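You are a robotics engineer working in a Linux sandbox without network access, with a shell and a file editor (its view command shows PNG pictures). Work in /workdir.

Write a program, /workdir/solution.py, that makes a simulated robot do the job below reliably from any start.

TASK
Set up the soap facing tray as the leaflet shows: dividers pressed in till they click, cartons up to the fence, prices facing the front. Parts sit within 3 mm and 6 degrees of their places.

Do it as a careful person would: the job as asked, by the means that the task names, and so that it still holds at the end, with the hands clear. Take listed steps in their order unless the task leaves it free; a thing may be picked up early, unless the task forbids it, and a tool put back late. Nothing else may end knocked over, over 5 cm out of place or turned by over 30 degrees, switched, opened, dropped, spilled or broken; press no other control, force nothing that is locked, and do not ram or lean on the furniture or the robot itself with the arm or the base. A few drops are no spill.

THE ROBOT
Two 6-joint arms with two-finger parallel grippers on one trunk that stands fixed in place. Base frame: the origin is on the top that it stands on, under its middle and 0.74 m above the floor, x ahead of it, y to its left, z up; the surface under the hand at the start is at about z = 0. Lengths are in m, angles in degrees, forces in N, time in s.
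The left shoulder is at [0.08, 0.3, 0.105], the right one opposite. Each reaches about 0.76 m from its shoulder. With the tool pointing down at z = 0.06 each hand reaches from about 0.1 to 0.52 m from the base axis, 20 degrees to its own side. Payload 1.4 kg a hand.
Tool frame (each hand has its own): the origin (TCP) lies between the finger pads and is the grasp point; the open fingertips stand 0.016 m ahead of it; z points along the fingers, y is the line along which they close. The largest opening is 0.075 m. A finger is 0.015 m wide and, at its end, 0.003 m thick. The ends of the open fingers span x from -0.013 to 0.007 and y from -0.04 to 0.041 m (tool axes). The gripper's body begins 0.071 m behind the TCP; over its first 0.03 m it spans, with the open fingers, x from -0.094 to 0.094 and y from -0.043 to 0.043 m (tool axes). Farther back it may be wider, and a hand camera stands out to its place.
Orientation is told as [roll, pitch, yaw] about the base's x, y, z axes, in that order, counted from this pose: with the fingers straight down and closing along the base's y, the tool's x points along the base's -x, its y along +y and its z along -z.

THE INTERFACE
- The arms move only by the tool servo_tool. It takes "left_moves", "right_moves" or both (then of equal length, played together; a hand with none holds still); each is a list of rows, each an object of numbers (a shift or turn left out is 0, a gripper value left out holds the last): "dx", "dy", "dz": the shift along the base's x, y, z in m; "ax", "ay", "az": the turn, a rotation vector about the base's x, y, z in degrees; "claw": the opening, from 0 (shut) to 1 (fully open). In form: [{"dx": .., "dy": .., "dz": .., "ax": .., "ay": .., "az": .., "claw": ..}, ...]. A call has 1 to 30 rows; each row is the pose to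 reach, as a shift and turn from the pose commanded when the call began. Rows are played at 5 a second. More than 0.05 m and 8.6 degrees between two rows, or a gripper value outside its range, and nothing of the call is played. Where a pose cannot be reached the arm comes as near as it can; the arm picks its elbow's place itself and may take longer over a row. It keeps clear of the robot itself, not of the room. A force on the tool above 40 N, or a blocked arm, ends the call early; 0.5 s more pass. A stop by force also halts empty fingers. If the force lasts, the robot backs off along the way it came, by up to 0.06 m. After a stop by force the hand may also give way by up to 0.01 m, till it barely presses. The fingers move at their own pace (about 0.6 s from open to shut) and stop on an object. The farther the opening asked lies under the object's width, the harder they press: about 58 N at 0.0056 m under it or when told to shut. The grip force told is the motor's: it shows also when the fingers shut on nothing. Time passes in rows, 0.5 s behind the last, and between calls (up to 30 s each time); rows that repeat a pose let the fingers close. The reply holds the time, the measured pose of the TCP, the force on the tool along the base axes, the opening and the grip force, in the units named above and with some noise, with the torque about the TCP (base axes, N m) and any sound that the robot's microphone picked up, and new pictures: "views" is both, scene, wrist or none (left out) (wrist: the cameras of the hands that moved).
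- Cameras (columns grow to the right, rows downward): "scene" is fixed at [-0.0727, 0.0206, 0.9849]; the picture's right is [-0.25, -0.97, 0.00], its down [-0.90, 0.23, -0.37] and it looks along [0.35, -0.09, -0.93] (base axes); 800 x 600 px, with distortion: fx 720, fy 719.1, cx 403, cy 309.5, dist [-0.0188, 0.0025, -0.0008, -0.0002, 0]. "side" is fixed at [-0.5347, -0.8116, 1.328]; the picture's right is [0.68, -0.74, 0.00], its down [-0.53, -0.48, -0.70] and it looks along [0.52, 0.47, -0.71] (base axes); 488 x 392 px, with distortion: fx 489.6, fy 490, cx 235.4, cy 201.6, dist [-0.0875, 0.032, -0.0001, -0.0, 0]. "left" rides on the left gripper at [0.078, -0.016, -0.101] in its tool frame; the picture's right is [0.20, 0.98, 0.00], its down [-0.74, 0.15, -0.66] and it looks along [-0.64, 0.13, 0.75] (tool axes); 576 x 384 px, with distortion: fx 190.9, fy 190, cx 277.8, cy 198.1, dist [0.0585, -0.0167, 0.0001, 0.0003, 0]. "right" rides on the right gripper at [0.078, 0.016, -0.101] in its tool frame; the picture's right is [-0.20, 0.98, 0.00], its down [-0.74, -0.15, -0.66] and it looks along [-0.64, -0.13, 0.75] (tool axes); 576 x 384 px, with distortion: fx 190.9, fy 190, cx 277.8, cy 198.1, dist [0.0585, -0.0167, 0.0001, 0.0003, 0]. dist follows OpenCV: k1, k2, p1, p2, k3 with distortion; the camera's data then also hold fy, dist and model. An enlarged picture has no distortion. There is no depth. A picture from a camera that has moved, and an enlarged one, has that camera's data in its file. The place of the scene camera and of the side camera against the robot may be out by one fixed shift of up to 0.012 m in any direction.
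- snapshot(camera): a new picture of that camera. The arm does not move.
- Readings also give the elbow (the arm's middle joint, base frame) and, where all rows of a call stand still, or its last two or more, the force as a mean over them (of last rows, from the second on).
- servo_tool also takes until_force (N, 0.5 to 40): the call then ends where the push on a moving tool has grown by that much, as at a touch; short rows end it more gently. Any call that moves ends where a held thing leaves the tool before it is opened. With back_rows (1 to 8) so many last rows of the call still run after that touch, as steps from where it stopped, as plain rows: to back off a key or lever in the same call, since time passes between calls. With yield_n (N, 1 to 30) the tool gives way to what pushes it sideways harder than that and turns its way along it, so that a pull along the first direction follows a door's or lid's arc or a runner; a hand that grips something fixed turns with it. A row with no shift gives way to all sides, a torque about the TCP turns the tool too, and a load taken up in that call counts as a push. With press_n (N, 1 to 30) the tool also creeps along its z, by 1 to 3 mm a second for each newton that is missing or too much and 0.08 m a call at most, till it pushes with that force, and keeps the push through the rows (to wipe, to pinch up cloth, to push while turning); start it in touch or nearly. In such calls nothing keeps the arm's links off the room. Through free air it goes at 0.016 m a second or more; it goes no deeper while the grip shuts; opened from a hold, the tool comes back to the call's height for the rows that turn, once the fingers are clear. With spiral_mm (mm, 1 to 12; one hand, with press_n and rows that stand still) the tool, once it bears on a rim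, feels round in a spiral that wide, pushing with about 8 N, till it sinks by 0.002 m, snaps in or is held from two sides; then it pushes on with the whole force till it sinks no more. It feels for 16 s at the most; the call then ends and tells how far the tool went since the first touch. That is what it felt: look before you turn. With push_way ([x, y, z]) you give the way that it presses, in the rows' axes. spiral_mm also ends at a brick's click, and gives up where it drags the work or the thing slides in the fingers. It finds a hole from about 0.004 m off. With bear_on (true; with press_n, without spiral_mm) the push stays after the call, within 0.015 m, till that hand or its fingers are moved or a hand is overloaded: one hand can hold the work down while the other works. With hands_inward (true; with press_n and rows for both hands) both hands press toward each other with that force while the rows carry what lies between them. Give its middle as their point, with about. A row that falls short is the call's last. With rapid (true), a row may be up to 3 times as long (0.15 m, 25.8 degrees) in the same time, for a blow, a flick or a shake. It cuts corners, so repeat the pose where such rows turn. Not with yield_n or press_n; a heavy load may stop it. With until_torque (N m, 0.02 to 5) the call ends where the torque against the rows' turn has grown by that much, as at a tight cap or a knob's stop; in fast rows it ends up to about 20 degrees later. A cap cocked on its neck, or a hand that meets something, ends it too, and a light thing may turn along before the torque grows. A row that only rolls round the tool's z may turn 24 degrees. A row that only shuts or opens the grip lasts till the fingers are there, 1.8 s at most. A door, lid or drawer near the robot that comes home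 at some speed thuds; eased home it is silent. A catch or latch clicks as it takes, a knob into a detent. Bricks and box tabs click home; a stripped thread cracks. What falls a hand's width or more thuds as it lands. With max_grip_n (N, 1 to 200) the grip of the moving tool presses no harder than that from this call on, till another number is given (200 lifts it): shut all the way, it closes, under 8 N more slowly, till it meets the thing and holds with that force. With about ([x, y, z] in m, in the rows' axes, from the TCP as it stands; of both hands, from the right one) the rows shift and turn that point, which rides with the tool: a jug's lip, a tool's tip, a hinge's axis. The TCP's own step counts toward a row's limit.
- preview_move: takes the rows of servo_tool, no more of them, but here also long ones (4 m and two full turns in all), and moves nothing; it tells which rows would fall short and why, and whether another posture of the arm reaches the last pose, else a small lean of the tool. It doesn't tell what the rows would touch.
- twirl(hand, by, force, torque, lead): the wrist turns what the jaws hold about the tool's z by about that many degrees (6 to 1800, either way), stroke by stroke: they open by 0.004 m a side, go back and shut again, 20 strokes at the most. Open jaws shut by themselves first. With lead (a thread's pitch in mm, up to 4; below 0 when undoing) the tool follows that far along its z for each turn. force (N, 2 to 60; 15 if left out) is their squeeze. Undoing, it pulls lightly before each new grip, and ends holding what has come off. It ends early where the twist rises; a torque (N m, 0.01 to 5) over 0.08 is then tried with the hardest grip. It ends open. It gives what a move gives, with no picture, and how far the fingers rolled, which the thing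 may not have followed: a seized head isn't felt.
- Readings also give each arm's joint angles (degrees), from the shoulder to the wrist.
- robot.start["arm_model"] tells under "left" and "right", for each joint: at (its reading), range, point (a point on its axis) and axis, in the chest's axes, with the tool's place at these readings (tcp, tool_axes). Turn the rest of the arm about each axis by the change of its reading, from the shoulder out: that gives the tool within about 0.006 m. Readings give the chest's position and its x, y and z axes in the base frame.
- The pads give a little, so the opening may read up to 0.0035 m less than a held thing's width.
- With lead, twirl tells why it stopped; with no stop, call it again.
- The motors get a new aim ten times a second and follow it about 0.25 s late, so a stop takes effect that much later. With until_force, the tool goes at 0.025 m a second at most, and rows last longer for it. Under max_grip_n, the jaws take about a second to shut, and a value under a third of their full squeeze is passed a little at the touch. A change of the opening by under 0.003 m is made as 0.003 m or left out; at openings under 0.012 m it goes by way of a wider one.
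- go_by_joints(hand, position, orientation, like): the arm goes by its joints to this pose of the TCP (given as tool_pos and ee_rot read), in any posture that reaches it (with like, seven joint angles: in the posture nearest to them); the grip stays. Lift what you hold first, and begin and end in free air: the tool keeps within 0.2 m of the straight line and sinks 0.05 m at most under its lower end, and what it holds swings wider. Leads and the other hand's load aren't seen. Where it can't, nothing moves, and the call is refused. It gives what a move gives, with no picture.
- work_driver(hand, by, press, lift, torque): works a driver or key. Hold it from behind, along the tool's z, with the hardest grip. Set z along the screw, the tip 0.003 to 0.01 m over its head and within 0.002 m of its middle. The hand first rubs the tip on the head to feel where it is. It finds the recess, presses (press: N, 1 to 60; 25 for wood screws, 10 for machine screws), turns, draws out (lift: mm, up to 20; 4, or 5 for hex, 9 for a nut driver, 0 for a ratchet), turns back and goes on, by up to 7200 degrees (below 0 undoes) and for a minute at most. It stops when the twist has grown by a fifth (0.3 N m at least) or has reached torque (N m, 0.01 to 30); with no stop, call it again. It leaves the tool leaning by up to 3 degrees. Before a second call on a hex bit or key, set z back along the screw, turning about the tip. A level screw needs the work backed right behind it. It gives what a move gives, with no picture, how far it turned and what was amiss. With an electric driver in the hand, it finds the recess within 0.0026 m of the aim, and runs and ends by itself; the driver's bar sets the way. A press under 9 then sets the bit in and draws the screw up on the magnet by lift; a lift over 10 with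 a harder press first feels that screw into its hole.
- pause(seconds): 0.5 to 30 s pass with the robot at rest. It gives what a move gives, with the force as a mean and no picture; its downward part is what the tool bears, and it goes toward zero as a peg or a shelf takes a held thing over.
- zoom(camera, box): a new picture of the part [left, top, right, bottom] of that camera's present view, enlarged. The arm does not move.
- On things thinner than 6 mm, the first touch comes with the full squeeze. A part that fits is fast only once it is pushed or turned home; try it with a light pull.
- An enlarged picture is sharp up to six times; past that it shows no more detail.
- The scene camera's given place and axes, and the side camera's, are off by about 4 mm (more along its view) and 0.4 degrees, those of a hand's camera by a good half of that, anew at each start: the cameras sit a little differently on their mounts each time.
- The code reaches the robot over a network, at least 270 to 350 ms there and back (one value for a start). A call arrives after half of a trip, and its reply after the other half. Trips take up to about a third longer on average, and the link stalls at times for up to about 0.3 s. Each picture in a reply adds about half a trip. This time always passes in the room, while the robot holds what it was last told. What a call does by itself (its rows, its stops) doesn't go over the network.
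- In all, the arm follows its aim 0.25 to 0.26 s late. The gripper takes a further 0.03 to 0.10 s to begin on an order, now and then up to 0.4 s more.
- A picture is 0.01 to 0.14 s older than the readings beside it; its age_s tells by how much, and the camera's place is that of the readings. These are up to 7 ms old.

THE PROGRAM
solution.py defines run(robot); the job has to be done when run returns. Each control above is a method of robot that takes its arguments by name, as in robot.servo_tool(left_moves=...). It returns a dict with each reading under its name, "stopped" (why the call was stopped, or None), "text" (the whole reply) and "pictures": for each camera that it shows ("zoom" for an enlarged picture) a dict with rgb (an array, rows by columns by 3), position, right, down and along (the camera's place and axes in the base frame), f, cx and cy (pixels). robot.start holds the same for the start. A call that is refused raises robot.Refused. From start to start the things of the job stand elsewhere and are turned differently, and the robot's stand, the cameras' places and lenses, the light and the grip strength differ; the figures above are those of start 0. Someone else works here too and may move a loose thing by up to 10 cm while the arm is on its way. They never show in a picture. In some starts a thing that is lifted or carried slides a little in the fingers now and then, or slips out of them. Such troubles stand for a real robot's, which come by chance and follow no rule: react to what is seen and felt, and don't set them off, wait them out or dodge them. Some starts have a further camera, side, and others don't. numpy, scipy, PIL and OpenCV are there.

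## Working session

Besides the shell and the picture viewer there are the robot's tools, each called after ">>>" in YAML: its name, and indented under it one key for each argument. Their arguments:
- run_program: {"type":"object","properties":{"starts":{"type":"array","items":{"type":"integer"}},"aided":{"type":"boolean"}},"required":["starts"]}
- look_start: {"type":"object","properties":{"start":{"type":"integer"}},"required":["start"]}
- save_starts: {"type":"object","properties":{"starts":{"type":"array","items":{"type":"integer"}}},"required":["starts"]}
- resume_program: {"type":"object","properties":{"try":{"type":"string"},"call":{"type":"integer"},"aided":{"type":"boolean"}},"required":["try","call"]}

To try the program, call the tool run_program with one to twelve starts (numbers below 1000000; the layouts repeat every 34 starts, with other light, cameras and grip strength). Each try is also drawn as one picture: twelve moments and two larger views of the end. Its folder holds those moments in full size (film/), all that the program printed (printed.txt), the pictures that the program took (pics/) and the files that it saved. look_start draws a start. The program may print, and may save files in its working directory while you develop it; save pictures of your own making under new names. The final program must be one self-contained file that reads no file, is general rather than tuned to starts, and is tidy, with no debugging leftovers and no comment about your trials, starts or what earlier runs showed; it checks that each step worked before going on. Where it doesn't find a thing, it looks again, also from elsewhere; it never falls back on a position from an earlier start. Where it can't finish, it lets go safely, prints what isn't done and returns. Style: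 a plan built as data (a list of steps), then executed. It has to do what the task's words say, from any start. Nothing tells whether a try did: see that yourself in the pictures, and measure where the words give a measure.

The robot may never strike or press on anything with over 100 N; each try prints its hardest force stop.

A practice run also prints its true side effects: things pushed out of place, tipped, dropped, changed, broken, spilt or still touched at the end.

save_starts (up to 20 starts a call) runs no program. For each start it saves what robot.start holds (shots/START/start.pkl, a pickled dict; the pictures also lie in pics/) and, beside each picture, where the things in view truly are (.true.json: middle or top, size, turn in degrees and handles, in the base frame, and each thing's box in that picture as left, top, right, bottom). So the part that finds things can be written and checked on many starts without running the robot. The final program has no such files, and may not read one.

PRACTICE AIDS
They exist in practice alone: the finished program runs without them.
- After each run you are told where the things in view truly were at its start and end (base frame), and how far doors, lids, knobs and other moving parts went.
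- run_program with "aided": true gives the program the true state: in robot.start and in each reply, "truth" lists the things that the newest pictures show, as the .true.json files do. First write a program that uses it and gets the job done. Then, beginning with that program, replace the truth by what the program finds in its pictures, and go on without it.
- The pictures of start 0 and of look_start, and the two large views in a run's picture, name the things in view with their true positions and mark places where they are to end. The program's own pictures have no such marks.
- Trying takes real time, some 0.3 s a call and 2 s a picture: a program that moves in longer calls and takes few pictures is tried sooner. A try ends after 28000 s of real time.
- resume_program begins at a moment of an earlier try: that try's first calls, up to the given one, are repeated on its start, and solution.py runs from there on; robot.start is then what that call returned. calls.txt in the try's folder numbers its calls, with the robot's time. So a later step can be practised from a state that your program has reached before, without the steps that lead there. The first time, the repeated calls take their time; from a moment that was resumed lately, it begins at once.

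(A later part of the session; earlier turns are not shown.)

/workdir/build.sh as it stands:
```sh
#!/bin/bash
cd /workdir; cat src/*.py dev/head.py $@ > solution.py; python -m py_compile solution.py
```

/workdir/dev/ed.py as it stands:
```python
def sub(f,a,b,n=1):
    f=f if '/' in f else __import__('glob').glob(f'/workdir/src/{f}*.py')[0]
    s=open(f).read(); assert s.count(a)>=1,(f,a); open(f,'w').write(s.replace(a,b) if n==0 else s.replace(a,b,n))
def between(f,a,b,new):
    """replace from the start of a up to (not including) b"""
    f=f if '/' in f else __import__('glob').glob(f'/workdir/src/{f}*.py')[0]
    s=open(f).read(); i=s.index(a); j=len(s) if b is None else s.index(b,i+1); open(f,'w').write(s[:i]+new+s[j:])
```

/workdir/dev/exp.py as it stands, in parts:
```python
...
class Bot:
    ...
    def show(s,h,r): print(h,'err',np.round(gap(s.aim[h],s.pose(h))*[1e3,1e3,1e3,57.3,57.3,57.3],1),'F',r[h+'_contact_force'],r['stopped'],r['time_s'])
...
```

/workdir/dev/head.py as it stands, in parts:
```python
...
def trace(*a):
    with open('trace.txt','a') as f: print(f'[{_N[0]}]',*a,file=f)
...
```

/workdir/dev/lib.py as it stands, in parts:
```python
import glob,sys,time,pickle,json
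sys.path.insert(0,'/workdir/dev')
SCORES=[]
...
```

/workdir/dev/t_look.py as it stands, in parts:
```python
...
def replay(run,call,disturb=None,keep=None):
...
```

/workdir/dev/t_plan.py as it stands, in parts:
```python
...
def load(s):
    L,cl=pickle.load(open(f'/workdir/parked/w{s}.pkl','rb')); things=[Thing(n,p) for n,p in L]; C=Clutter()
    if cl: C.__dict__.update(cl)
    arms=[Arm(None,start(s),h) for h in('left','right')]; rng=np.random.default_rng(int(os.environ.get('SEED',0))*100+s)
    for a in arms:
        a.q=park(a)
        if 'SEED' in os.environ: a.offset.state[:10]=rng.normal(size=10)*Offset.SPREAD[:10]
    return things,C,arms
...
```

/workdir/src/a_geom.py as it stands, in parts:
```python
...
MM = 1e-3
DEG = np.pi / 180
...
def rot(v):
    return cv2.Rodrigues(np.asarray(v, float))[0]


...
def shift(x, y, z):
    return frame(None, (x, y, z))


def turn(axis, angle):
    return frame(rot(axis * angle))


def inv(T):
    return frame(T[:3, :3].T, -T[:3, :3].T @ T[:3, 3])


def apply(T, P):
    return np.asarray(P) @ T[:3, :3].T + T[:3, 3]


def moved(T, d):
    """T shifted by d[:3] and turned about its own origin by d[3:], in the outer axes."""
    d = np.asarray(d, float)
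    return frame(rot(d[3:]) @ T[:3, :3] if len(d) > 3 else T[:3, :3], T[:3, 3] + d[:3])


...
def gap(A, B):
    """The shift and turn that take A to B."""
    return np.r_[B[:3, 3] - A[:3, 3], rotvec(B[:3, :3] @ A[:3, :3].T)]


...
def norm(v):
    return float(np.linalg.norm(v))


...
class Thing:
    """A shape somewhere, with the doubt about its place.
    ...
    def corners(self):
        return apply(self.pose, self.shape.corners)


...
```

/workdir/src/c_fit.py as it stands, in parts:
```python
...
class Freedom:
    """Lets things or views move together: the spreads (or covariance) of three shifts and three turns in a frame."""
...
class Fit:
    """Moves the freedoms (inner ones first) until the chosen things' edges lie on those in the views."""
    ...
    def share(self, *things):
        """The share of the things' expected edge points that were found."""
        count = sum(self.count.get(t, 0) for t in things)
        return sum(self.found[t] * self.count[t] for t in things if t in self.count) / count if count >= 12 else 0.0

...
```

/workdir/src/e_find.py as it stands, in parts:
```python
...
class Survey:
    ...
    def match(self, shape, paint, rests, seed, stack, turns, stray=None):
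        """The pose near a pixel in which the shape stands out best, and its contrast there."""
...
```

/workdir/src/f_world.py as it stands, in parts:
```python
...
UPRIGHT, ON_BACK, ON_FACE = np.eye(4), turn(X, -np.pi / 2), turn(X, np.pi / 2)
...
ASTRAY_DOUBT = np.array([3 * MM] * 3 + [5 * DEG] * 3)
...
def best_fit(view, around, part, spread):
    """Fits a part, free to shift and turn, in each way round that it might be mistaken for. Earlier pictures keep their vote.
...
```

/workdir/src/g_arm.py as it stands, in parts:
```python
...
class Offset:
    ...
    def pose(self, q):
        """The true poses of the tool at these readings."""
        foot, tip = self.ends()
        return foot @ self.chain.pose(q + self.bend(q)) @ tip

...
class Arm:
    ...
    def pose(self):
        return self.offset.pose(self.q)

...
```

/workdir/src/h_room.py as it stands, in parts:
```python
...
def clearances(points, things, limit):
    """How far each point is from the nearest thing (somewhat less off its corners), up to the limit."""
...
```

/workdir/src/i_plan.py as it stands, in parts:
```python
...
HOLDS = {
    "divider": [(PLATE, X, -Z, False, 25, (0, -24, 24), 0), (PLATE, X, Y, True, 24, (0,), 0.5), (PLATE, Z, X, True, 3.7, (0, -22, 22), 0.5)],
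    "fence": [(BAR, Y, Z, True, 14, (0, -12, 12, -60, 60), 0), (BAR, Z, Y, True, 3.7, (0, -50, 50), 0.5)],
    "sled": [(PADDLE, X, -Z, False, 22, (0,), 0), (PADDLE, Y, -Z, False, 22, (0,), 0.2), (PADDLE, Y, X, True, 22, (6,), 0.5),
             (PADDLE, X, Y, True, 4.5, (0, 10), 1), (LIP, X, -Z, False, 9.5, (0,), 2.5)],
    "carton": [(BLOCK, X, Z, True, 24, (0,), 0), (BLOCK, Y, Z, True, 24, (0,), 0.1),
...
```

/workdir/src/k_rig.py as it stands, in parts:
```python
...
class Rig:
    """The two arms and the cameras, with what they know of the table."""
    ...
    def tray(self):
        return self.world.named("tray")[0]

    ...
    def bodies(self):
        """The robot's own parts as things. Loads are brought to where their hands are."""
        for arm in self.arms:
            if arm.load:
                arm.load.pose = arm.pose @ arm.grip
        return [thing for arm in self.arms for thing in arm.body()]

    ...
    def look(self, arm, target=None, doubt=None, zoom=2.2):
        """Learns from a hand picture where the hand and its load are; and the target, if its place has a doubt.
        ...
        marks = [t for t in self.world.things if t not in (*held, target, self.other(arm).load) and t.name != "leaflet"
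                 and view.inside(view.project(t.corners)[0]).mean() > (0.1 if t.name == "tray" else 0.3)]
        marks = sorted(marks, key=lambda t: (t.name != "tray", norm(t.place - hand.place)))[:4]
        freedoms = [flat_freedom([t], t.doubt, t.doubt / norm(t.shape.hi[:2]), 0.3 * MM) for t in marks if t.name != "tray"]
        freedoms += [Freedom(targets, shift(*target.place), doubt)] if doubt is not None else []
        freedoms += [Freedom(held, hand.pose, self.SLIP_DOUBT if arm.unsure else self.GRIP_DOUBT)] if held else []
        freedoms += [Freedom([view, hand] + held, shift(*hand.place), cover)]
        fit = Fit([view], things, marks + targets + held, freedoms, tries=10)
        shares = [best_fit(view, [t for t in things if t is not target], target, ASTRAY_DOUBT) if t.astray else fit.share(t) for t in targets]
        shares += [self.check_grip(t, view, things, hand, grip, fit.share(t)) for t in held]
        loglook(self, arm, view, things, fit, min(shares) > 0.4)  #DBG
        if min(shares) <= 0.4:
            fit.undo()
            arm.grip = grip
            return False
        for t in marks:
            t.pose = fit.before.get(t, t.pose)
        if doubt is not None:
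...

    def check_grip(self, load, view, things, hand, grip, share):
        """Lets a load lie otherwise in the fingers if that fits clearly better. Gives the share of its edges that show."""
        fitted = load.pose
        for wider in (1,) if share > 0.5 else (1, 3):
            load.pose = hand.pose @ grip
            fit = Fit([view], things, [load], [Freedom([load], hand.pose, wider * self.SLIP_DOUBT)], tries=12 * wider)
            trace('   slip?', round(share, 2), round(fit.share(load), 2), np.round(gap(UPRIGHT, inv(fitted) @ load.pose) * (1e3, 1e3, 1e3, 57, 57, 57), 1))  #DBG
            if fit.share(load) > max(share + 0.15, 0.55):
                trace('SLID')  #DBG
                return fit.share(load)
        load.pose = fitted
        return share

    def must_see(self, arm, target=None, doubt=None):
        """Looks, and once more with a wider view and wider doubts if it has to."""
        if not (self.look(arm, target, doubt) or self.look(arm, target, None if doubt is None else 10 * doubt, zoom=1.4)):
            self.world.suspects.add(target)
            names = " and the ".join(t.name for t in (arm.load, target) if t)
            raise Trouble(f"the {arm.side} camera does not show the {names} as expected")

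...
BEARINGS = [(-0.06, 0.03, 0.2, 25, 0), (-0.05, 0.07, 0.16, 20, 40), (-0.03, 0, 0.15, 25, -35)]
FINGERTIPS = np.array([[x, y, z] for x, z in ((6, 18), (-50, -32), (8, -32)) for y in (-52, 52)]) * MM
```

```bash
cd /workdir && python - <<'EOF'
import json,glob
for k in range(34):
    f=sorted(glob.glob(f'shots/{k}/pics/*.true.json'))
    odd=set(); nt=set()
    for ff in f:
      d=json.load(open(ff))
      d=d if isinstance(d,list) else d.get('things',d)
      for t in d:
        p=t.get('centre')
        if not p: continue
        z=p[2]
        n=t['name']
        if 'ticket' in n: nt.add(n)
        exp={'ticket':.005,'carton':.036,'sled':.027,'fence':.023,'divider':.033,'base':.016}.get(n.split()[-1])
        if exp and abs(z-exp)>0.0011: odd.add((n,z,t.get('tilt')))
    print(k,len(nt),odd) if odd or len(nt)<3 else 0
EOF
grep -h "look . OK.*part" runs/02[345]*/trace.txt | grep -E "tic:[0-9./]+ hand.* part" | grep -E "tilt (8|9|11)" | sed -E 's/.*(tic:[0-9./]+) hand.*(tilt.*)/\1 \2/' | head -50
```

```text
3 3 {('pink price ticket', 0.008, 69)}
6 3 {('pink price ticket', 0.011, 100)}
13 3 {('green price ticket', 0.011, 113)}
tic:0.99/233 tilt 90 est-true [-2.  -0.7  0.1]
tic:1.00/286 tilt 90 est-true [-1.7 -1.  -0.1]
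tic:1.00/226 tilt 90 est-true [-1.4 -2.8  0.3]
tic:0.99/285 tilt 90 est-true [-1.8 -3.5  0.3]
tic:0.99/236 tilt 90 est-true [ 0.1 -0.5  0.2]
tic:0.99/288 tilt 90 est-true [-0.8 -0.6  0.1]
tic:0.82/333 tilt 90 est-true [-0.6 -0.5  0. ]
tic:0.81/323 tilt 90 est-true [-0.9 -0.3 -0.2]
tic:1.00/228 tilt 90 est-true [-1.4 -0.1  0. ]
tic:1.00/287 tilt 90 est-true [-1.3 -0.5 -0.1]
tic:0.99/275 tilt 90 est-true [-0.6 -1.5  0.1]
tic:0.97/282 tilt 90 est-true [-0.7 -1.9  0.1]
tic:0.50/254 tilt 113 est-true [ 1.   0.1 -5.7]
tic:0.54/301 tilt 113 est-true [ 1.5  2.  -5.2]
tic:0.99/229 tilt 90 est-true [-0.3 -0.3  0.3]
tic:0.99/291 tilt 90 est-true [-0.7 -0.4  0.4]
tic:0.98/215 tilt 90 est-true [-1.5  1.7  0.3]
tic:1.00/288 tilt 90 est-true [-1.8  1.9  0.2]
tic:0.93/199 tilt 90 est-true [-0.3 -0.4  0.1]
tic:0.93/234 tilt 90 est-true [-0.4  0.3  0.2]
tic:0.94/213 tilt 90 est-true [-0.3  0.4  0.2]
tic:0.93/238 tilt 90 est-true [0.6 1.  0.1]
tic:0.83/327 tilt 90 est-true [-0.4 -1.   0.1]
tic:0.76/324 tilt 90 est-true [-0.4 -1.   0.2]
tic:1.00/276 tilt 90 est-true [-0.3 -1.4  0.1]
tic:0.99/284 tilt 90 est-true [-0.6 -1.8  0.1]
tic:0.49/254 tilt 113 est-true [ 1.  -0.1 -5.7]
tic:0.54/304 tilt 113 est-true [ 1.8  2.  -5.2]
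tic:0.99/232 tilt 90 est-true [-0.2 -0.2  0.2]
tic:1.00/291 tilt 90 est-true [-0.4 -0.3  0.3]
tic:1.00/244 tilt 90 est-true [-0.4 -0.2 -0.1]
tic:0.99/260 tilt 90 est-true [-0.5  0.2 -0.5]
tic:0.83/312 tilt 90 est-true [-0.6 -0.2 -0. ]
tic:0.96/296 tilt 90 est-true [-0.8 -0.2 -0.2]
tic:1.00/260 tilt 90 est-true [ 0.8  2.5 -1.6]
tic:0.99/237 tilt 90 est-true [ 0.3 -0.6  0.1]
tic:0.98/254 tilt 90 est-true [-0.  -0.9 -0.1]
```

```bash
cd /workdir && cat dev/t_look.py dev/t_looks.py; sed -n '/def save_case/,/^def /p' dev/head.py; grep -h "tilt 6[0-9]" runs/023_start3/trace.txt | cut -c1-220 | head
```

```text
"""replays looks: t_look.py 'run call call ...' -> v/a.png with found (green) and missed (red) edge points"""
from fake import *
import lib
def replay(run,call,disturb=None,keep=None):
    J=offline(run,call,'cases',robot=Replay); arm=J.arms[J.S['arm']]
    arm.offset.expect(arm.q); V=View(picture_of(run,call)); V.pose=arm.locate(V); arm.camera.close_up=lambda *a,**k: V
    target=None if J.S['target'] is None else J.world.things[J.S['target']]
    if disturb: disturb(J,arm,target)
    got={}
    def loglook(rig,arm,view,things,fit,seen): got.update(view=view,things=things,fit=fit,seen=seen)
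    lib.loglook=loglook; Rig.look.__globals__['loglook']=loglook
    J.look(arm,target,J.S['doubt'],J.S['zoom']); return J,arm,target,got
if __name__=='__main__':
    run,*calls=sys.argv[1].split(); ims=[]
    for c in calls:
        J,arm,target,g=replay(run,int(c)); fit=g['fit']; e=fit.edges[0]; im=cv2.resize(g['view'].rgb[...,::-1],None,fx=1.3,fy=1.3)
        for u,n in zip(e.uv,fit.near): cv2.circle(im,tuple(np.rint(u*1.3).astype(int).tolist()),1,(0,255,0) if n>.2 else (0,0,255),-1)
        ims.append(im); print(c,g['seen'],' '.join(f'{t.kind[:3]}:{fit.share(t):.2f}' for t in fit.chosen))
    mont(ims,'/workdir/v/a.png',2)
"""regression over stored looks: t_looks.py part nparts"""
from t_look import *
import re,collections
part,parts=int(sys.argv[1]),int(sys.argv[2]); rng=np.random.default_rng(1); C=[]
for d in sorted(glob.glob('/workdir/runs/02[2-4]*')):
    run=os.path.basename(d)
    for l in open(d+'/trace.txt'):
        m=re.match(r'\[(\d+)\] look . (\w+).* (\w+):([\d.]+)/\d+ hand.*(grip|part).* true \[(.*?)\] tilt',l)
        if m and os.path.exists(f'{d}/cases/{m[1]}.pkl') and (float(m[4])<.5 or rng.random()<.25): C.append((run,int(m[1]),m[3],m[5],np.array(m[6].split(),float)))
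R=[]
for run,call,kind,how,true in C[part::parts]:
    row=[]
    for mode in eval(sys.argv[3]):
        MODE[:]=mode
        J,arm,target,g=replay(run,call); p=arm.load if how=='grip' else target
        if p is None or p.kind[:3]!=kind: break
        def far(J,arm,target):
            d=shift(*(np.array([1,-1,0])*.018)); 
            if how=='grip': arm.grip=arm.first_grip=arm.grip@moved(np.eye(4),(0.012,0.008,0.01,0,.5,0)); J.check_grip=lambda *a:a[-1]
            else: target.pose=d@target.pose@turn(Z,.6)
        s=g['fit'].share(p); e=apply(inv(J.tray.pose),p.place)*1000-true
        J2,arm2,t2,g2=replay(run,call,far); p2=arm2.load if how=='grip' else t2
        row.append((s,*e,g2['fit'].share(p2) if norm(p2.place-p.place)>.004 else np.nan))
    else: R.append((run,call,kind,how,np.array(row)))
pickle.dump(R,open(f'/tmp/looks{part}.pkl','wb')); print(len(R),'of',len(C))
def save_case(J,arm,target,doubt,zoom):
    if _OFF[0]: return
    _os.makedirs('cases',exist_ok=True)
    _pk.dump(dict(_state(J),arm=J.arms.index(arm),target=target and J.world.things.index(target),doubt=doubt,zoom=zoom),open(f'cases/{_N[0]+1}.pkl','wb'))
class _Shim:
    def __init__(self,robot,start): self.__dict__.update(robot=robot,start=start)
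    def __getattr__(self,k): return getattr(self.robot,k)
def load_state(robot,run,call,kind='states'):
[323] look l OK tra:0.74/445 fen:0.86/269 sle:0.70/63 rai:0.60/527 tic:0.70/207 hand [-0.4  0.2 -1.6  0.2  0.2  0.2] part [ 1.7 -0.   0.1 -0.  -0.  -0.3]  true [ -54.8 -108.5    8. ] tilt 69 est-true [-0.8  0.6 -2.7]
[325] look l OK tra:0.73/293 rai:0.30/451 fen:0.78/189 sle:0.56/45 tic:0.54/244 hand [ 0.5 -0.2 -0.1 -0.1 -0.   0.2] part [ 1.6 -0.1  0.2 -0.   0.   0.1]  true [ -54.8 -108.5    8. ] tilt 69 est-true [-0.8  2.2 -2.4]
[504] look r OK tra:0.80/1008 div:0.53/52 sle:0.56/131 sle:0.58/68 tic:0.73/283 hand [ 1.9  1.2  1.9  0.  -0.6  0.1] grip [-0.1 -0.2 -0.  -0.2 -0.3  0.1]  true [ 12.9  27.1 136. ] tilt 61 est-true [ 0.2 -0.9 -0.7]
[507] look l OK tra:0.67/147 sle:0.84/122 div:1.00/45 sle:0.85/45 tic:0.97/35 hand [-0.2  0.1 -0.8  0.3 -0.  -0.1] part [ 0.2  0.2  0.6  0.1  0.1 -0. ]  true [ 13.9  28.2 136. ] tilt 61 est-true [-0.9 -0.8  0.6]
[510] look l OK sle:0.79/98 div:0.90/43 div:0.78/50 sta:0.84/127 tic:0.89/55 hand [-1.  -1.2 -0.2  0.  -0.  -0.2] part [ 0.2  0.6 -0.2  0.2  0.5  0.1]  true [ 13.9  28.2 136. ] tilt 61 est-true [-1.4 -0.5  0.5]
[517] look l OK sle:0.73/92 div:0.85/39 div:0.87/23 sta:0.73/143 tic:0.51/82 hand [-0.1 -0.5 -0.2 -0.   0.  -0. ] grip [-0.6  0.4 -0.  -0.2 -0.1  0.1]  true [ 12.7  30.1 136. ] tilt 61 est-true [-0.9 -1.7  0.9]
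```

```bash
cd /workdir && export OMP_NUM_THREADS=1 && cat > /tmp/p.py <<'EOF'
import sys; sys.path.insert(0,'/workdir/dev')
from ed import *
sub('k_','''        shares = [best_fit(view, [t for t in things if t is not target], target, ASTRAY_DOUBT) if t.astray else fit.share(t) for t in targets]
''','''        shares = [self.check_rest(t, view, [other for other in things if other is not t], fit.share(t)) for t in targets]
''')
sub('k_','''    def check_grip(self''','''    def check_rest(self, part, view, around, share):
        """Lets a part that lies on the table lean on something if that fits clearly better. Gives the share of its edges that show."""
        if part.astray:
            return best_fit(view, around, part, ASTRAY_DOUBT)
        if share < 0.8 and part.kind in HOLDS and part.corners[:, 2].min() < 3 * MM:
            leaning = Thing(part.name, part.pose)
            for spread in (2 * ASTRAY_DOUBT, ASTRAY_DOUBT):
                fit = Fit([view], around + [leaning], [leaning], [Freedom([leaning], shift(*leaning.place), spread)], 16)
            trace('   leans?', round(share, 2), round(fit.share(leaning), 2), np.round(gap(part.pose, leaning.pose) * (1e3, 1e3, 1e3, 57, 57, 57), 1))  #DBG
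            if fit.share(leaning) > max(share + 0.15, 0.75) and norm(gap(part.pose, leaning.pose)[3:5]) > 6 * DEG:
                part.pose, part.astray = leaning.pose, True
                return fit.share(leaning)
        return share

    def check_grip(self''')
EOF
python /tmp/p.py && ./build.sh && cd dev && python t_look.py '025_start13 457 459' x; python t_look.py '023_start3 323 325' x; grep -n "def trace" -A8 head.py
```

```text
457 True tra:0.74 tic:0.87 sle:0.85 car:0.99 tic:0.49
459 True tra:0.83 tic:0.84 car:1.00 rai:0.42 tic:0.54
323 True tra:0.74 fen:0.88 sle:0.88 rai:0.59 tic:0.70
325 True tra:0.77 rai:0.38 fen:0.74 sle:0.87 tic:0.54
4:def trace(*a):
5-    with open('trace.txt','a') as f: print(f'[{_N[0]}]',*a,file=f)
6-def logcall(name,args,reply):
7-    _N[0]+=1
8-    if reply.get('truth'):
9-        _TRUTH[0]=reply['truth']; _os.makedirs('cases',exist_ok=True); _pk.dump(reply['truth'],open(f'cases/{_N[0]}.truth','wb'))
10-    with open('texts.txt','a') as f: print(_N[0],name,{k:(v if not k.endswith('moves') else len(v)) for k,v in args.items()},reply['text'].replace('\n',' | '),file=f)
11-    if 'heard' in reply['text']: trace('HEARD',reply['text'].partition('heard:')[2].split('\n')[0])
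12-    if reply['stopped']: trace('STOPPED',reply['stopped'])
```

```bash
cd /workdir/dev && export OMP_NUM_THREADS=1 && cat > t_lean.py <<'EOF'
"""check_rest over stored looks at loose parts"""
from t_look import *
import re
C=[]
for d in sorted(glob.glob('/workdir/runs/02[2-9]*')):
    run=os.path.basename(d)
    for l in open(d+'/trace.txt'):
        m=re.match(r'\[(\d+)\] look . (\w+).* (\w+):([\d.]+)/\d+ hand.*(part).* true \[(.*?)\] tilt (\d+)',l)
        if m and os.path.exists(f'{d}/cases/{m[1]}.pkl') and float(m[4])<.85: C.append((run,int(m[1]),m[3],np.array(m[6].split(),float),int(m[7])))
msgs=[]
Rig.look.__globals__['trace']=lambda *a: msgs.append(a)
for run,call,kind,true,tilt in C:
    msgs.clear(); J,arm,target,g=replay(run,call)
    for m in msgs:
        if 'leans' in m[0]: print(run,call,kind,tilt,*m[1:],target.astray,round(np.degrees(np.arccos(target.pose[2,2]))),np.round(apply(inv(J.tray.pose),target.place)*1000-true,1))
EOF
python t_lean.py
```

```text
023_start3 323 tic 69 0.7 0.68 [-1.4 -0.1  1.8 -2.1  3.4 -1. ] False 90 [-0.8  0.5 -2.7]
023_start3 325 tic 69 0.54 0.98 [-0.8 -0.1  0.9  0.4 20.4  0.3] True 70 [-0.6  1.3 -1.6]
023_start4 858 car 0 0.23 0.98 [ 1.9  0.6  9.3  0.2 -1.3 -0.9] False 0 [-1.   3.6  0. ]
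024_start13 486 tic 113 0.51 0.77 [ 1.2 -0.3  4.2  9.8 20.6 -0.2] True 113 [ 1.3  1.3 -1.6]
024_start13 488 tic 113 0.54 0.62 [-3.   1.5  4.8  8.  14.4  0.7] False 90 [ 1.5  2.  -5.2]
024_start21 484 tic 90 0.8 0.78 [ 0.1  0.2  0.2  0.2 -0.  -0.1] False 90 [-0.2 -0.9  0.3]
025_start13 457 tic 113 0.49 0.78 [ 1.1 -0.4  4.   9.7 21.1 -0.2] True 113 [ 1.5  1.1 -1.8]
025_start13 459 tic 113 0.54 0.72 [-1.   0.5  3.8 10.3 21.4 -0.4] False 90 [ 1.8  2.1 -5.2]
```

```bash
cd /workdir && export OMP_NUM_THREADS=1 && cat > /tmp/p.py <<'EOF'
import sys; sys.path.insert(0,'/workdir/dev')
from ed import *
between('k_','        if share < 0.8 and part.kind in HOLDS','    def check_grip(self','''        if share < 0.8 and part.kind in HOLDS and part.corners[:, 2].min() < 3 * MM:
            leans = [Thing(part.name, moved(part.pose, np.r_[3 * MM * Z, rot(Z * way * DEG) @ X * 15 * DEG])) for way in range(0, 360, 60)]
            shares = []
            for lean in leans:
                for _ in range(2):
                    fit = Fit([view], around + [lean], [lean], [Freedom([lean], shift(*lean.place), ASTRAY_DOUBT)], 6)
                shares.append(fit.share(lean))
            best = leans[np.argmax(shares)].pose
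            trace('   leans?', round(share, 2), np.round(shares, 2), np.round(gap(part.pose, best) * (1e3, 1e3, 1e3, 57, 57, 57), 1))  #DBG
            if max(shares) > max(share + 0.15, 0.7) and norm(gap(part.pose, best)[3:5]) > 6 * DEG:
                part.pose, part.astray = best, True
                return max(shares)
        return share

''')
EOF
python /tmp/p.py && ./build.sh && cd dev && time python t_lean.py; grep -n "\[85[5-9]\]\|\[86[0-3]\]" ../runs/023_start4/trace.txt | grep -v "  trim" | cut -c1-230
```

```text
023_start3 323 tic 69 0.7 [0.68 1.   1.   0.66 0.68 0.69] [ 0.6 -0.1  0.7  0.2 20.3  0.2] True 70 [-0.8  1.1 -2. ]
023_start3 325 tic 69 0.54 [0.97 0.98 0.98 0.97 0.97 0.97] [-0.8 -0.1  0.9  0.3 20.3  0.2] True 70 [-0.6  1.3 -1.6]
023_start4 858 car 0 0.23 [0.98 0.98 0.98 0.98 0.99 0.98] [ 1.8  0.6  9.4  0.1 -1.3 -0.7] False 0 [-1.   3.6  0. ]
024_start13 486 tic 113 0.51 [0.65 0.78 0.65 0.65 0.5  0.66] [ 0.9 -0.1  4.5 10.2 21.3 -0.2] True 114 [ 1.2  1.1 -1.2]
024_start13 488 tic 113 0.54 [0.62 0.62 0.61 0.6  0.5  0.61] [-3.1  1.5  4.9  8.1 14.4  0.8] False 90 [ 1.5  2.  -5.2]
024_start21 484 tic 90 0.8 [0.8  0.78 0.8  0.79 0.79 0.8 ] [ 0.1  0.3  0.3  0.3  0.  -0.2] False 90 [-0.2 -0.9  0.3]
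025_start13 457 tic 113 0.49 [0.65 0.78 0.68 0.68 0.5  0.65] [ 1.2 -0.4  3.8  9.9 21.2 -0.2] True 114 [ 1.5  1.2 -1.9]
025_start13 459 tic 113 0.54 [0.66 0.66 0.66 0.52 0.52 0.66] [-2.6  1.2  4.3  7.9 14.4  0.7] False 90 [ 1.8  2.1 -5.2]
926:[856] look r OK car:0.97/264 hand [-0.9 -1.8 -2.1 -0.1  0.3 -0.1] part [ 3.7  1.3  0.  -0.   0.2  0.1]  true [224.4 193.3  36. ] tilt 0 est-true [-1.   3.6  0. ]
927:[858] look r FAILED car:0.26/265 hand [-3.  -0.1 -0.8 -0.   0.5  0. ] part [ 2.6  0.1 -0.  -0.   0.1  0.7]  true [224.4 193.3  36. ] tilt 0 est-true [-1.1  6.2  0. ]
928:[859] look r OK car:1.00/206 hand [ 0.3 -0.   0.9  0.  -0.2  0. ] part [-0.9 -0.  -0.3  0.1  0.1  0.3]  true [224.4 193.3  36. ] tilt 0 est-true [-0.9  2.8 -0.2]
real	0m25.060s
user	0m25.596s
sys	0m0.976s
```

```bash
cd /workdir && export OMP_NUM_THREADS=1 && grep -B1 "SLID" runs/01[5-9]*/trace.txt runs/02[0-4]*/trace.txt | grep "slip?" | cut -c1-140 | head -60; ls runs/015_start0/cases | head -3; ls runs/019*/cases | head -3
```

```text
runs/015_start0/trace.txt-[795]    slip? 0.45 0.77 [ -5.3  -1.4   4.8   0.7 -10.9   0.1]
runs/015_start0/trace.txt-[880]    slip? 0.62 0.78 [-1.  -0.3  2.1 -0.1 -0.9 -0. ]
runs/015_start8/trace.txt-[287]    slip? 0.47 0.75 [-2.7  0.  -0.5  0.1  4.6 -0.6]
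runs/015_start8/trace.txt-[642]    slip? 0.36 0.52 [-1.2 -0.4  1.9  0.  -2.  -0.2]
runs/016_start7/trace.txt-[359]    slip? 0.33 0.82 [-1.2  0.1 -3.8 -0.1 -0.2 -0.3]
runs/016_start7/trace.txt-[853]    slip? 0.38 0.73 [ 1.   0.1  3.4  0.  -1.9  0.3]
runs/016_start7/trace.txt-[858]    slip? 0.5 0.66 [-1.  -0.1 -1.7  0.5 -8.5 -0.3]
runs/016_start7/trace.txt-[904]    slip? 0.47 0.86 [ 1.4 -0.2  0.4 -0.1 -1.9  0.1]
runs/016_start8/trace.txt-[218]    slip? 0.5 0.77 [-2.4 -0.2 -1.7 -0.1  4.2 -0.8]
runs/016_start8/trace.txt-[452]    slip? 0.42 0.64 [-2.1  0.1  3.2 -0.6 -0.9  0.9]
runs/016_start8/trace.txt-[459]    slip? 0.36 0.57 [ 1.8 -0.4 -3.   0.2  0.2 -0.2]
runs/016_start8/trace.txt-[632]    slip? 0.29 0.52 [ -1.7  -0.9  -4.3   0.5 -15.7   0.2]
runs/016_start8/trace.txt-[636]    slip? 0.59 0.8 [-0.4  0.1  3.5  0.1  6.2 -0.1]
runs/016_start8/trace.txt-[682]    slip? 0.51 0.81 [ 1.5 -0.2  5.   0.2 -2.8 -0.1]
runs/016_start8/trace.txt-[793]    slip? 0.7 0.91 [ 1.4 -0.1 -1.3 -0.1  1.4 -0.1]
runs/016_start8/trace.txt-[823]    slip? 0.44 0.63 [ 1.9 -0.2  1.  -0.1 -2.9  0. ]
runs/016_start8/trace.txt-[968]    slip? 0.64 0.97 [ 1.7 -0.1 -1.1 -0.1 -1.7  0.1]
runs/021_start1/trace.txt-[564]    slip? 0.5 0.66 [-2.1 -0.6  3.6  0.6  0.3  0.4]
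runs/021_start1/trace.txt-[1124]    slip? 0.59 0.91 [-0.3  0.1  0.7 -0.1  1.3 -0. ]
runs/021_start2/trace.txt-[219]    slip? 0.67 0.83 [-0.4 -0.   0.  -0.2  1.  -0.3]
runs/021_start2/trace.txt-[634]    slip? 0.35 0.55 [-2.8 -1.2  4.5  0.5 -1.   0.4]
runs/022_start9/trace.txt-[343]    slip? 0.65 0.85 [-3.7  0.1  1.2  0.   1.9 -0.2]
runs/022_start9/trace.txt-[565]    slip? 0.67 0.88 [-0.3 -0.3 -1.2 -0.2 -3.1 -0.5]
runs/022_start9/trace.txt-[585]    slip? 0.79 0.96 [ 0.3 -0.1  0.9 -0.2 -1.8 -0.3]
runs/022_start9/trace.txt-[791]    slip? 0.52 0.69 [-1.   0.2  1.2 -0.1 -0.9 -0. ]
runs/023_start3/trace.txt-[332]    slip? 0.28 0.91 [ 0.  -1.2 -1.9 19.1 -0.1  0.2]
runs/023_start3/trace.txt-[346]    slip? 0.43 0.76 [-3.8  0.7 -3.4  0.1 -1.5 -0.4]
runs/023_start3/trace.txt-[467]    slip? 0.41 0.57 [-2.8  0.6 -4.5 -0.1 -1.2 -0.2]
runs/023_start4/trace.txt-[396]    slip? 0.73 0.89 [-1.9 -0.1  0.7 -0.1  0.3  0.2]
runs/024_start13/trace.txt-[271]    slip? 0.59 0.81 [ 0.  -0.2  1.2 -1.  -0.   0.1]
runs/024_start13/trace.txt-[304]    slip? 0.71 0.89 [ 0.3 -1.5  3.  -0.7 -0.2  0.1]
runs/024_start13/trace.txt-[507]    slip? 0.35 0.75 [ 2.9  0.8 -5.8  1.3 -1.1  0.6]
runs/024_start13/trace.txt-[510]    slip? 0.51 0.7 [ 3.   0.8 -6.7  1.5 -1.7  0.5]
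runs/024_start13/trace.txt-[513]    slip? 0.4 0.77 [ 2.2  0.6 -3.7  1.5 -1.7  0.6]
runs/024_start13/trace.txt-[517]    slip? 0.54 0.71 [ 2.6  0.5 -2.2  1.5 -2.   0.4]
runs/024_start21/trace.txt-[570]    slip? 0.41 0.78 [-0.3  1.9 -1.9 -4.2 -0.3  0.4]
runs/024_start21/trace.txt-[722]    slip? 0.76 0.92 [ 0.  -1.  -0.8 -2.  -0.3 -0.2]
runs/024_start21/trace.txt-[727]    slip? 0.36 0.87 [ 0.2 -1.4 -3.5 -3.6 -0.5 -0.2]
runs/024_start21/trace.txt-[835]    slip? 0.34 0.71 [-0.  -0.5 -1.3  0.8  0.  -0.5]
496.truth
497.truth
498.truthls: cannot access 'runs/015_start0/cases': No such file or directory
```

```bash
cd /workdir && export OMP_NUM_THREADS=1 && cat > dev/t_slip.py <<'EOF'
"""check_grip over stored looks with a low share or a slide"""
from t_look import *
import re
C=[]
for d in sorted(glob.glob('/workdir/runs/02[3-9]*')):
    run=os.path.basename(d); L=open(d+'/trace.txt').readlines()
    slid={l.split(']')[0][1:] for l in L if 'SLID' in l}
    for l in L:
        m=re.match(r'\[(\d+)\] look . (\w+).* (\w+):([\d.]+)/\d+ hand.*(grip)(.* true \[(.*?)\] tilt (\d+))?',l)
        if m and os.path.exists(f'{d}/cases/{m[1]}.pkl') and (float(m[4])<.5 or m[1] in slid): C.append((run,int(m[1]),m[3],np.array((m[7] or 'nan nan nan').split(),float),int(m[8] or -1)))
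msgs=[]
Rig.look.__globals__['trace']=lambda *a: msgs.append(a)
for run,call,kind,true,tilt in C:
    msgs.clear(); J,arm,target,g=replay(run,call); p=arm.load; J.bodies()
    s=[m[1:3] for m in msgs if 'slip' in m[0]]
    print(run,call,kind,g['seen'],s[0][0],[np.round(x[1],2).tolist() for x in s],'SLID'*any(m[0]=='SLID' for m in msgs),'tilt',tilt,round(np.degrees(np.arccos(p.pose[2,2]))),np.round(apply(inv(J.tray.pose),p.place)*1000-true,1),np.round(gap(inv(arm.first_grip),inv(arm.grip))*(1e3,1e3,1e3,57,57,57)))
EOF
cd dev && python t_slip.py > /tmp/old.txt; cd ..; cat > /tmp/p.py <<'EOF'
import sys; sys.path.insert(0,'/workdir/dev')
from ed import *
between('k_','    def check_grip(self','    def must_see','''    def check_grip(self, load, view, things, hand, grip, share):
        """Lets a load lie otherwise between the pads if that fits clearly better. Gives the share of its edges that show."""
        fitted, options = load.pose, []
        for swing in (0,) if share > 0.5 else (0, -15, 15, -30, 30):
            load.pose = hand.pose @ shift(*PADS.mean(0)) @ turn(Y, swing * DEG) @ shift(*-PADS.mean(0)) @ grip
            for _ in range(1 + bool(swing)):
                fit = Fit([view], things, [load], [Freedom([load], hand.pose, self.SLIP_DOUBT)], tries=12)
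            held = clearances(apply(hand.pose, PADS), [load], 0.01).min() < 2.5 * MM
            options.append((fit.share(load) * held - 0.002 * abs(swing), len(options), load.pose))
        best, _, pose = max(options)
        trace('   slip?', round(share, 2), np.round([o[0] for o in options], 2), np.round(gap(UPRIGHT, inv(fitted) @ pose) * (1e3, 1e3, 1e3, 57, 57, 57), 1))  #DBG
        slid = best > max(share + 0.15, 0.55)
        trace('SLID') if slid else 0  #DBG
        load.pose = pose if slid else fitted
        return best if slid else share

''')
sub('k_','FINGERTIPS =','PADS = np.array([[x, 0, z] for x, z in ((-5, 15), (5, 15), (0, 8), (-10, 0), (5, 0))]) * MM\nFINGERTIPS =')
EOF
python /tmp/p.py && ./build.sh && cd dev && python t_slip.py > /tmp/new.txt; paste -d'\n' /tmp/old.txt /tmp/new.txt | cut -c1-170
```

```text
023_start3 49 div True 0.41 [0.41, 0.44]  tilt -1 1 [nan nan nan] [-0.  0.  0. -0. -0. -0.]
023_start3 49 div True 0.41 [[0.41, 0.54, 0.43, 0.47, 0.13]]  tilt -1 1 [nan nan nan] [-0.  0.  0. -0. -0. -0.]
023_start3 50 div True 0.46 [0.43, 0.48]  tilt -1 1 [nan nan nan] [-0.  0.  0. -0. -0. -0.]
023_start3 50 div True 0.46 [[0.43, 0.49, 0.38, 0.4, 0.17]]  tilt -1 1 [nan nan nan] [-0.  0.  0. -0. -0. -0.]
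023_start3 332 tic True 0.29 [0.92] SLID tilt 42 42 [-0.5  1.3 -1.6] [ -0.   3.   3. -21.   0.  -0.]
023_start3 332 tic True 0.29 [[0.92, 0.93, 0.89, 0.47, 0.86]] SLID tilt 42 42 [-0.5  1.4 -1.7] [ -0.   2.   4. -21.   0.  -0.]
023_start3 346 tic True 0.65 [0.73]  tilt 43 43 [-0.9  1.   0.6] [ 0. -0.  0. -0.  0. -0.]
023_start3 346 tic True 0.65 [[0.73]]  tilt 43 43 [-0.9  1.   0.6] [ 0. -0.  0. -0.  0. -0.]
023_start3 415 tic True 0.63 [0.66]  tilt 0 0 [-0.8  0.7  0.1] [-0. -0.  0. -0. -0.  0.]
023_start3 415 tic True 0.63 [[0.66]]  tilt 0 0 [-0.8  0.7  0.1] [-0. -0.  0. -0. -0.  0.]
023_start3 467 tic True 0.71 [0.75]  tilt 72 71 [0.2 3.4 0.1] [-0. -1.  0. -0. -0.  0.]
023_start3 467 tic True 0.71 [[0.75]]  tilt 72 71 [0.2 3.4 0.1] [-0. -1.  0. -0. -0.  0.]
023_start3 604 car True 0.55 [0.57]  tilt 1 2 [ 0.1 -0.4 -0.4] [ 1.  0. -1. -0. -1.  1.]
023_start3 604 car True 0.55 [[0.57]]  tilt 1 2 [ 0.1 -0.4 -0.4] [ 1.  0. -1. -0. -1.  1.]
023_start3 617 car True 0.58 [0.63]  tilt 1 1 [-0.3  0.2 -0.7] [ 1.  0. -1. -0. -0.  0.]
023_start3 617 car True 0.58 [[0.63]]  tilt 1 1 [-0.3  0.2 -0.7] [ 1.  0. -1. -0. -0.  0.]
023_start3 622 car True 0.55 [0.61]  tilt 2 2 [-1.3  0.3 -1.2] [ 0.  0. -0.  0. -0.  0.]
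023_start3 622 car True 0.55 [[0.61]]  tilt 2 2 [-1.3  0.3 -1.2] [ 0.  0. -0.  0. -0.  0.]
023_start4 396 fen True 0.84 [0.91]  tilt 1 0 [ 0.5 -0.7 -2. ] [ 2. -0.  1.  0.  0.  0.]
023_start4 396 fen True 0.84 [[0.91]]  tilt 1 0 [ 0.5 -0.7 -2. ] [ 2. -0.  1.  0.  0.  0.]
023_start4 446 tic True 0.55 [0.54]  tilt 63 65 [-2.  -5.2  1.2] [ 0. -0.  0. -0.  0. -0.]
023_start4 446 tic True 0.55 [[0.54]]  tilt 63 65 [-2.  -5.2  1.2] [ 0. -0.  0. -0.  0. -0.]
023_start4 447 tic True 0.8 [0.77]  tilt 63 65 [-2.1 -4.1  1. ] [-0. -0.  0. -0.  1. -0.]
023_start4 447 tic True 0.8 [[0.77]]  tilt 63 65 [-2.1 -4.1  1. ] [-0. -0.  0. -0.  1. -0.]
023_start4 450 tic True 0.65 [0.75]  tilt 2 1 [-2.7 -0.7  3.3] [-0.  1.  2. -0.  1. -0.]
023_start4 450 tic True 0.65 [[0.75]]  tilt 2 1 [-2.7 -0.7  3.3] [-0.  1.  2. -0.  1. -0.]
024_start13 271 sle True 0.71 [0.79]  tilt 1 1 [ 0.7 -0.   1.3] [ 0.  1.  1.  2. -0. -0.]
024_start13 271 sle True 0.71 [[0.79]]  tilt 1 1 [ 0.7 -0.   1.3] [ 0.  1.  1.  2. -0. -0.]
024_start13 304 sle True 0.76 [0.9]  tilt 3 1 [1.2 0.4 0.6] [-0.  1.  1.  2.  0. -0.]
024_start13 304 sle True 0.76 [[0.9]]  tilt 3 1 [1.2 0.4 0.6] [-0.  1.  1.  2.  0. -0.]
024_start13 452 tic True 0.67 [0.69]  tilt 0 1 [-0.1  0.2  1.2] [ 1. -0. -0.  0.  0.  0.]
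024_start13 452 tic True 0.67 [[0.69]]  tilt 0 1 [-0.1  0.2  1.2] [ 1. -0. -0.  0.  0.  0.]
024_start13 455 tic True 0.63 [0.73]  tilt 1 1 [0.4 0.1 0.6] [ 1.  0. -1. -0.  0.  0.]
024_start13 455 tic True 0.63 [[0.73]]  tilt 1 1 [0.4 0.1 0.6] [ 1.  0. -1. -0.  0.  0.]
024_start13 458 tic True 0.7 [0.7]  tilt 2 1 [0.5 0.4 1.1] [ 1. -0. -0. -0.  0.  0.]
024_start13 458 tic True 0.7 [[0.7]]  tilt 2 1 [0.5 0.4 1.1] [ 1. -0. -0. -0.  0.  0.]
024_start13 467 tic True 0.62 [0.68]  tilt 1 1 [1.2 0.1 1.5] [ 1.  0. -1. -0.  0.  0.]
024_start13 467 tic True 0.62 [[0.68]]  tilt 1 1 [1.2 0.1 1.5] [ 1.  0. -1. -0.  0.  0.]
024_start13 470 tic True 0.67 [0.66]  tilt 2 1 [1.1 0.  0.7] [ 1.  0. -1. -0.  0.  0.]
024_start13 470 tic True 0.67 [[0.66]]  tilt 2 1 [1.1 0.  0.7] [ 1.  0. -1. -0.  0.  0.]
024_start13 495 tic True 0.4 [0.54, 0.74] SLID tilt 69 72 [-14.8   4.3   0.9] [  0.  -0. -17.  25.  -0.  -0.]
024_start13 495 tic True 0.4 [[0.54, 0.5, 0.63, 0.36, 0.61]] SLID tilt 69 78 [-5.4  1.2  1.7] [-0.  4. -9. 32. -0. -0.]
024_start13 507 tic True 0.46 [0.62] SLID tilt 50 50 [ 1.5 -0.   0.2] [-2. -0.  5. -1.  0.  0.]
024_start13 507 tic True 0.46 [[0.62, 0.71, 0.57, 0.51, 0.37]] SLID tilt 50 50 [ 2.7  1.5 -0.2] [-3. -0.  6. -1.  1.  0.]
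024_start13 510 tic True 0.59 [0.73]  tilt 0 1 [ 0.5 -0.1  4.3] [-1. -0. -0. -0.  0.  0.]
024_start13 510 tic True 0.59 [[0.73]]  tilt 0 1 [ 0.5 -0.1  4.3] [-1. -0. -0. -0.  0.  0.]
024_start13 513 tic True 0.54 [0.86] SLID tilt 1 0 [ 1.5 -0.2 -1.1] [-1.  0.  5. -2.  2. -0.]
024_start13 513 tic True 0.54 [[0.86]] SLID tilt 1 0 [ 1.5 -0.2 -1.1] [-1.  0.  5. -2.  2. -0.]
024_start13 517 tic True 0.63 [0.84] SLID tilt 0 0 [ 0.8 -0.1 -0.5] [-0.  0.  5. -2.  1. -0.]
024_start13 517 tic True 0.63 [[0.84]] SLID tilt 0 0 [ 0.8 -0.1 -0.5] [-0.  0.  5. -2.  1. -0.]
024_start13 618 car True 0.61 [0.6]  tilt 0 1 [-1.1 -0.2 -0.5] [ 0. -0.  0.  0.  0. -0.]
024_start13 618 car True 0.61 [[0.6]]  tilt 0 1 [-1.1 -0.2 -0.5] [ 0. -0.  0.  0.  0. -0.]
024_start13 619 car True 0.61 [0.56]  tilt 0 1 [-0.6 -0.2 -0.3] [-0. -0. -0. -0.  1.  0.]
024_start13 619 car True 0.61 [[0.56]]  tilt 0 1 [-0.6 -0.2 -0.3] [-0. -0. -0. -0.  1.  0.]
024_start13 634 car True 0.61 [0.49]  tilt 1 0 [0.  0.1 0.1] [ 0. -0. -0. -0.  0.  0.]
024_start13 634 car True 0.61 [[0.49]]  tilt 1 0 [0.  0.1 0.1] [ 0. -0. -0. -0.  0.  0.]
024_start13 635 car True 0.63 [0.57]  tilt 1 0 [-0.1  0.3 -0. ] [ 0. -1.  0. -0.  0.  1.]
024_start13 635 car True 0.63 [[0.57]]  tilt 1 0 [-0.1  0.3 -0. ] [ 0. -1.  0. -0.  0.  1.]
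024_start13 648 car True 0.56 [0.58]  tilt 1 1 [ 0.6 -0.6  0. ] [-1. -0. -0.  0.  1.  0.]
024_start13 648 car True 0.56 [[0.58]]  tilt 1 1 [ 0.6 -0.6  0. ] [-1. -0. -0.  0.  1.  0.]
024_start13 649 car True 0.56 [0.57]  tilt 1 0 [-0.2 -0.1 -0.2] [ 0. -1.  0.  0.  0.  0.]
024_start13 649 car True 0.56 [[0.57]]  tilt 1 0 [-0.2 -0.1 -0.2] [ 0. -1.  0.  0.  0.  0.]
024_start13 656 car True 0.82 [0.8]  tilt 1 0 [ 0.3 -0.2  0.4] [ 0. -0. -0.  0.  0. -0.]
024_start13 656 car True 0.82 [[0.8]]  tilt 1 0 [ 0.3 -0.2  0.4] [ 0. -0. -0.  0.  0. -0.]
024_start13 658 car True 0.78 [0.76]  tilt 0 0 [-1.2  0.5 -0.6] [ 0. -0.  0.  0.  0.  0.]
024_start13 658 car True 0.78 [[0.76]]  tilt 0 0 [-1.2  0.5 -0.6] [ 0. -0.  0.  0.  0.  0.]
024_start21 570 car True 0.51 [0.93] SLID tilt 0 1 [-1.   2.2 -1.2] [ 0. -2.  3.  3.  0.  0.]
024_start21 570 car True 0.51 [[0.93]] SLID tilt 0 1 [-1.   2.2 -1.2] [ 0. -2.  3.  3.  0.  0.]
024_start21 722 car True 0.82 [0.86]  tilt 1 1 [-0.6 -0.1 -0.3] [-0. -2.  5.  3.  0.  0.]
024_start21 722 car True 0.82 [[0.86]]  tilt 1 1 [-0.6 -0.1 -0.3] [-0. -2.  5.  3.  0.  0.]
024_start21 727 car True 0.43 [0.86] SLID tilt 1 0 [-0.8  0.5 -0.7] [-0. -2.  6.  4.  0.  0.]
024_start21 727 car True 0.43 [[0.86, 0.76, 0.81, 0.41, 0.46]] SLID tilt 1 0 [-0.8  0.5 -0.7] [-0. -2.  6.  4.  0.  0.]
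024_start21 835 car True 0.7 [0.74]  tilt 3 1 [-0.6 -1.2 -0.9] [-0.  1.  3. -1. -0.  0.]
024_start21 835 car True 0.7 [[0.74]]  tilt 3 1 [-0.6 -1.2 -0.9] [-0.  1.  3. -1. -0.  0.]
025_start13 466 tic True 0.43 [0.43, 0.66] SLID tilt -1 67 [nan nan nan] [  1.  -9. -28.  19.  -0.  -0.]
025_start13 466 tic True 0.43 [[0.43, 0.52, 0.63, 0.42, 0.62]] SLID tilt -1 79 [nan nan nan] [-0.  4. -9. 32. -0. -0.]
025_start13 477 tic True 0.45 [0.78] SLID tilt -1 62 [nan nan nan] [  1. -10. -29.  19.  -0.   0.]
025_start13 477 tic True 0.45 [[0.0, -0.03, -0.03, -0.06, 0.65]] SLID tilt -1 99 [nan nan nan] [  1.   1. -27.  56.  -0.  -0.]
025_start13 488 tic False 0.36 [0.34, 0.05]  tilt 71 68 [-31.7   2.5   3.8] [  1. -10. -29.  19.  -0.   0.]
025_start13 488 tic False 0.36 [[0.0, -0.03, -0.03, -0.06, -0.06]]  tilt 71 68 [-31.7   2.5   3.8] [  1. -10. -29.  19.  -0.   0.]
025_start13 489 tic False 0.39 [0.37, 0.45]  tilt 71 68 [-31.7   2.4   3.6] [  1. -10. -29.  19.  -0.   0.]
025_start13 489 tic False 0.39 [[0.0, -0.03, 0.37, -0.06, -0.06]]  tilt 71 68 [-31.7   2.4   3.6] [  1. -10. -29.  19.  -0.   0.]
025_start13 494 tic False 0.36 [0.36, 0.23]  tilt 71 68 [-32.1   2.8   4.3] [  1. -10. -29.  19.  -0.   0.]
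025_start13 494 tic False 0.36 [[0.0, -0.03, -0.03, -0.06, -0.06]]  tilt 71 68 [-32.1   2.8   4.3] [  1. -10. -29.  19.  -0.   0.]
025_start13 495 tic False 0.38 [0.49, 0.46]  tilt 71 68 [-32.1   2.8   4.2] [  1. -10. -29.  19.  -0.   0.]
025_start13 495 tic False 0.38 [[0.0, -0.03, -0.03, -0.06, 0.41]]  tilt 71 68 [-32.1   2.8   4.2] [  1. -10. -29.  19.  -0.   0.]
025_start13 500 tic False 0.38 [0.37, 0.34]  tilt 71 68 [-32.2   2.5   4. ] [  1. -10. -29.  19.  -0.   0.]
025_start13 500 tic False 0.38 [[0.0, -0.03, -0.03, -0.06, 0.41]]  tilt 71 68 [-32.2   2.5   4. ] [  1. -10. -29.  19.  -0.   0.]
025_start13 501 tic True 0.41 [0.47, 0.35]  tilt 71 57 [-5.   0.5 -0.4] [-0.  0. -1.  0. -0. -0.]
025_start13 501 tic True 0.41 [[0.0, -0.03, 0.37, -0.06, 0.42]]  tilt 71 57 [-5.   0.5 -0.4] [-0.  0. -1.  0. -0. -0.]
025_start13 510 tic True 0.42 [0.37, 0.47]  tilt 72 52 [-4.3  1.7 -1.5] [-0.  1. -0.  1. -0.  0.]
025_start13 510 tic True 0.42 [[0.37, 0.49, 0.66, 0.3, 0.63]] SLID tilt 72 76 [-5.7  1.2  0.8] [-0.  3. -7. 27. -0. -0.]
025_start13 520 tic True 0.34 [0.71] SLID tilt 57 56 [-1.5  1.4  2.8] [2. 0. 8. 0. 8. 0.]
025_start13 520 tic True 0.34 [[0.71, 0.71, 0.52, 0.71, 0.22]] SLID tilt 57 56 [-1.7  0.4  2.8] [2. 1. 8. 1. 7. 0.]
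025_start13 523 tic True 0.34 [0.65] SLID tilt 8 4 [ 1.  -1.2  2.7] [3. 1. 8. 1. 4. 0.]
025_start13 523 tic True 0.34 [[0.65, 0.6, 0.56, 0.35, 0.59]] SLID tilt 8 4 [ 1.  -1.2  2.7] [3. 1. 8. 1. 4. 0.]
025_start13 526 tic True 0.37 [0.77] SLID tilt 5 2 [-1.2 -0.4  3.5] [4. 1. 7. 1. 2. 0.]
025_start13 526 tic True 0.37 [[0.77, 0.77, 0.71, 0.52, 0.6]] SLID tilt 5 3 [-1.1 -0.4  3.2] [4. 1. 8. 2. 1. 0.]
025_start13 529 tic True 0.46 [0.75] SLID tilt 3 1 [-1.9 -1.4  4. ] [5. 1. 7. 1. 3. 0.]
025_start13 529 tic True 0.46 [[0.75, 0.72, 0.72, 0.46, 0.59]] SLID tilt 3 1 [-1.9 -1.4  4. ] [5. 1. 7. 1. 3. 0.]
025_start13 540 tic True 0.4 [0.77] SLID tilt 3 1 [-2.3 -0.6  3.4] [4. 1. 8. 2. 0. 0.]
025_start13 540 tic True 0.4 [[0.77, 0.69, 0.74, 0.42, 0.64]] SLID tilt 3 1 [-2.3 -0.6  3.4] [4. 1. 8. 2. 0. 0.]
025_start13 544 tic True 0.4 [0.74] SLID tilt 3 1 [-2.  -0.6  2.5] [ 3.  0.  9.  2. -0.  0.]
025_start13 544 tic True 0.4 [[0.74, 0.71, 0.67, 0.51, 0.53]] SLID tilt 3 1 [-2.  -0.6  2.5] [ 3.  0.  9.  2. -0.  0.]
025_start13 551 tic True 0.39 [0.73] SLID tilt 2 0 [-0.4 -0.3  1.5] [3. 0. 9. 2. 1. 0.]
025_start13 551 tic True 0.39 [[0.73, 0.68, 0.73, 0.65, 0.45]] SLID tilt 2 0 [ 0.4 -0.1  0.7] [ 2. -0. 10.  2.  0. -0.]
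025_start13 561 tic True 0.37 [0.79] SLID tilt 2 0 [-0.2  0.   1.1] [ 2. -0. 10.  2.  0.  0.]
025_start13 561 tic True 0.37 [[0.79, 0.72, 0.76, 0.49, 0.67]] SLID tilt 2 0 [-0.2  0.   1.1] [ 2. -0. 10.  2.  0.  0.]
025_start13 563 tic True 0.43 [0.78] SLID tilt 2 1 [-0.6 -0.6  0.9] [ 2. -0. 10.  2.  0.  0.]
025_start13 563 tic True 0.43 [[0.78, 0.73, 0.76, 0.55, 0.62]] SLID tilt 2 1 [-0.6 -0.6  0.9] [ 2. -0. 10.  2.  0.  0.]
025_start13 571 tic True 0.41 [0.84] SLID tilt 2 1 [ 0.1 -0.2  0.9] [ 2. -0. 10.  2.  1.  0.]
025_start13 571 tic True 0.41 [[0.84, 0.82, 0.8, 0.54, 0.65]] SLID tilt 2 1 [ 0.1 -0.2  0.9] [ 2. -0. 10.  2.  1.  0.]
```

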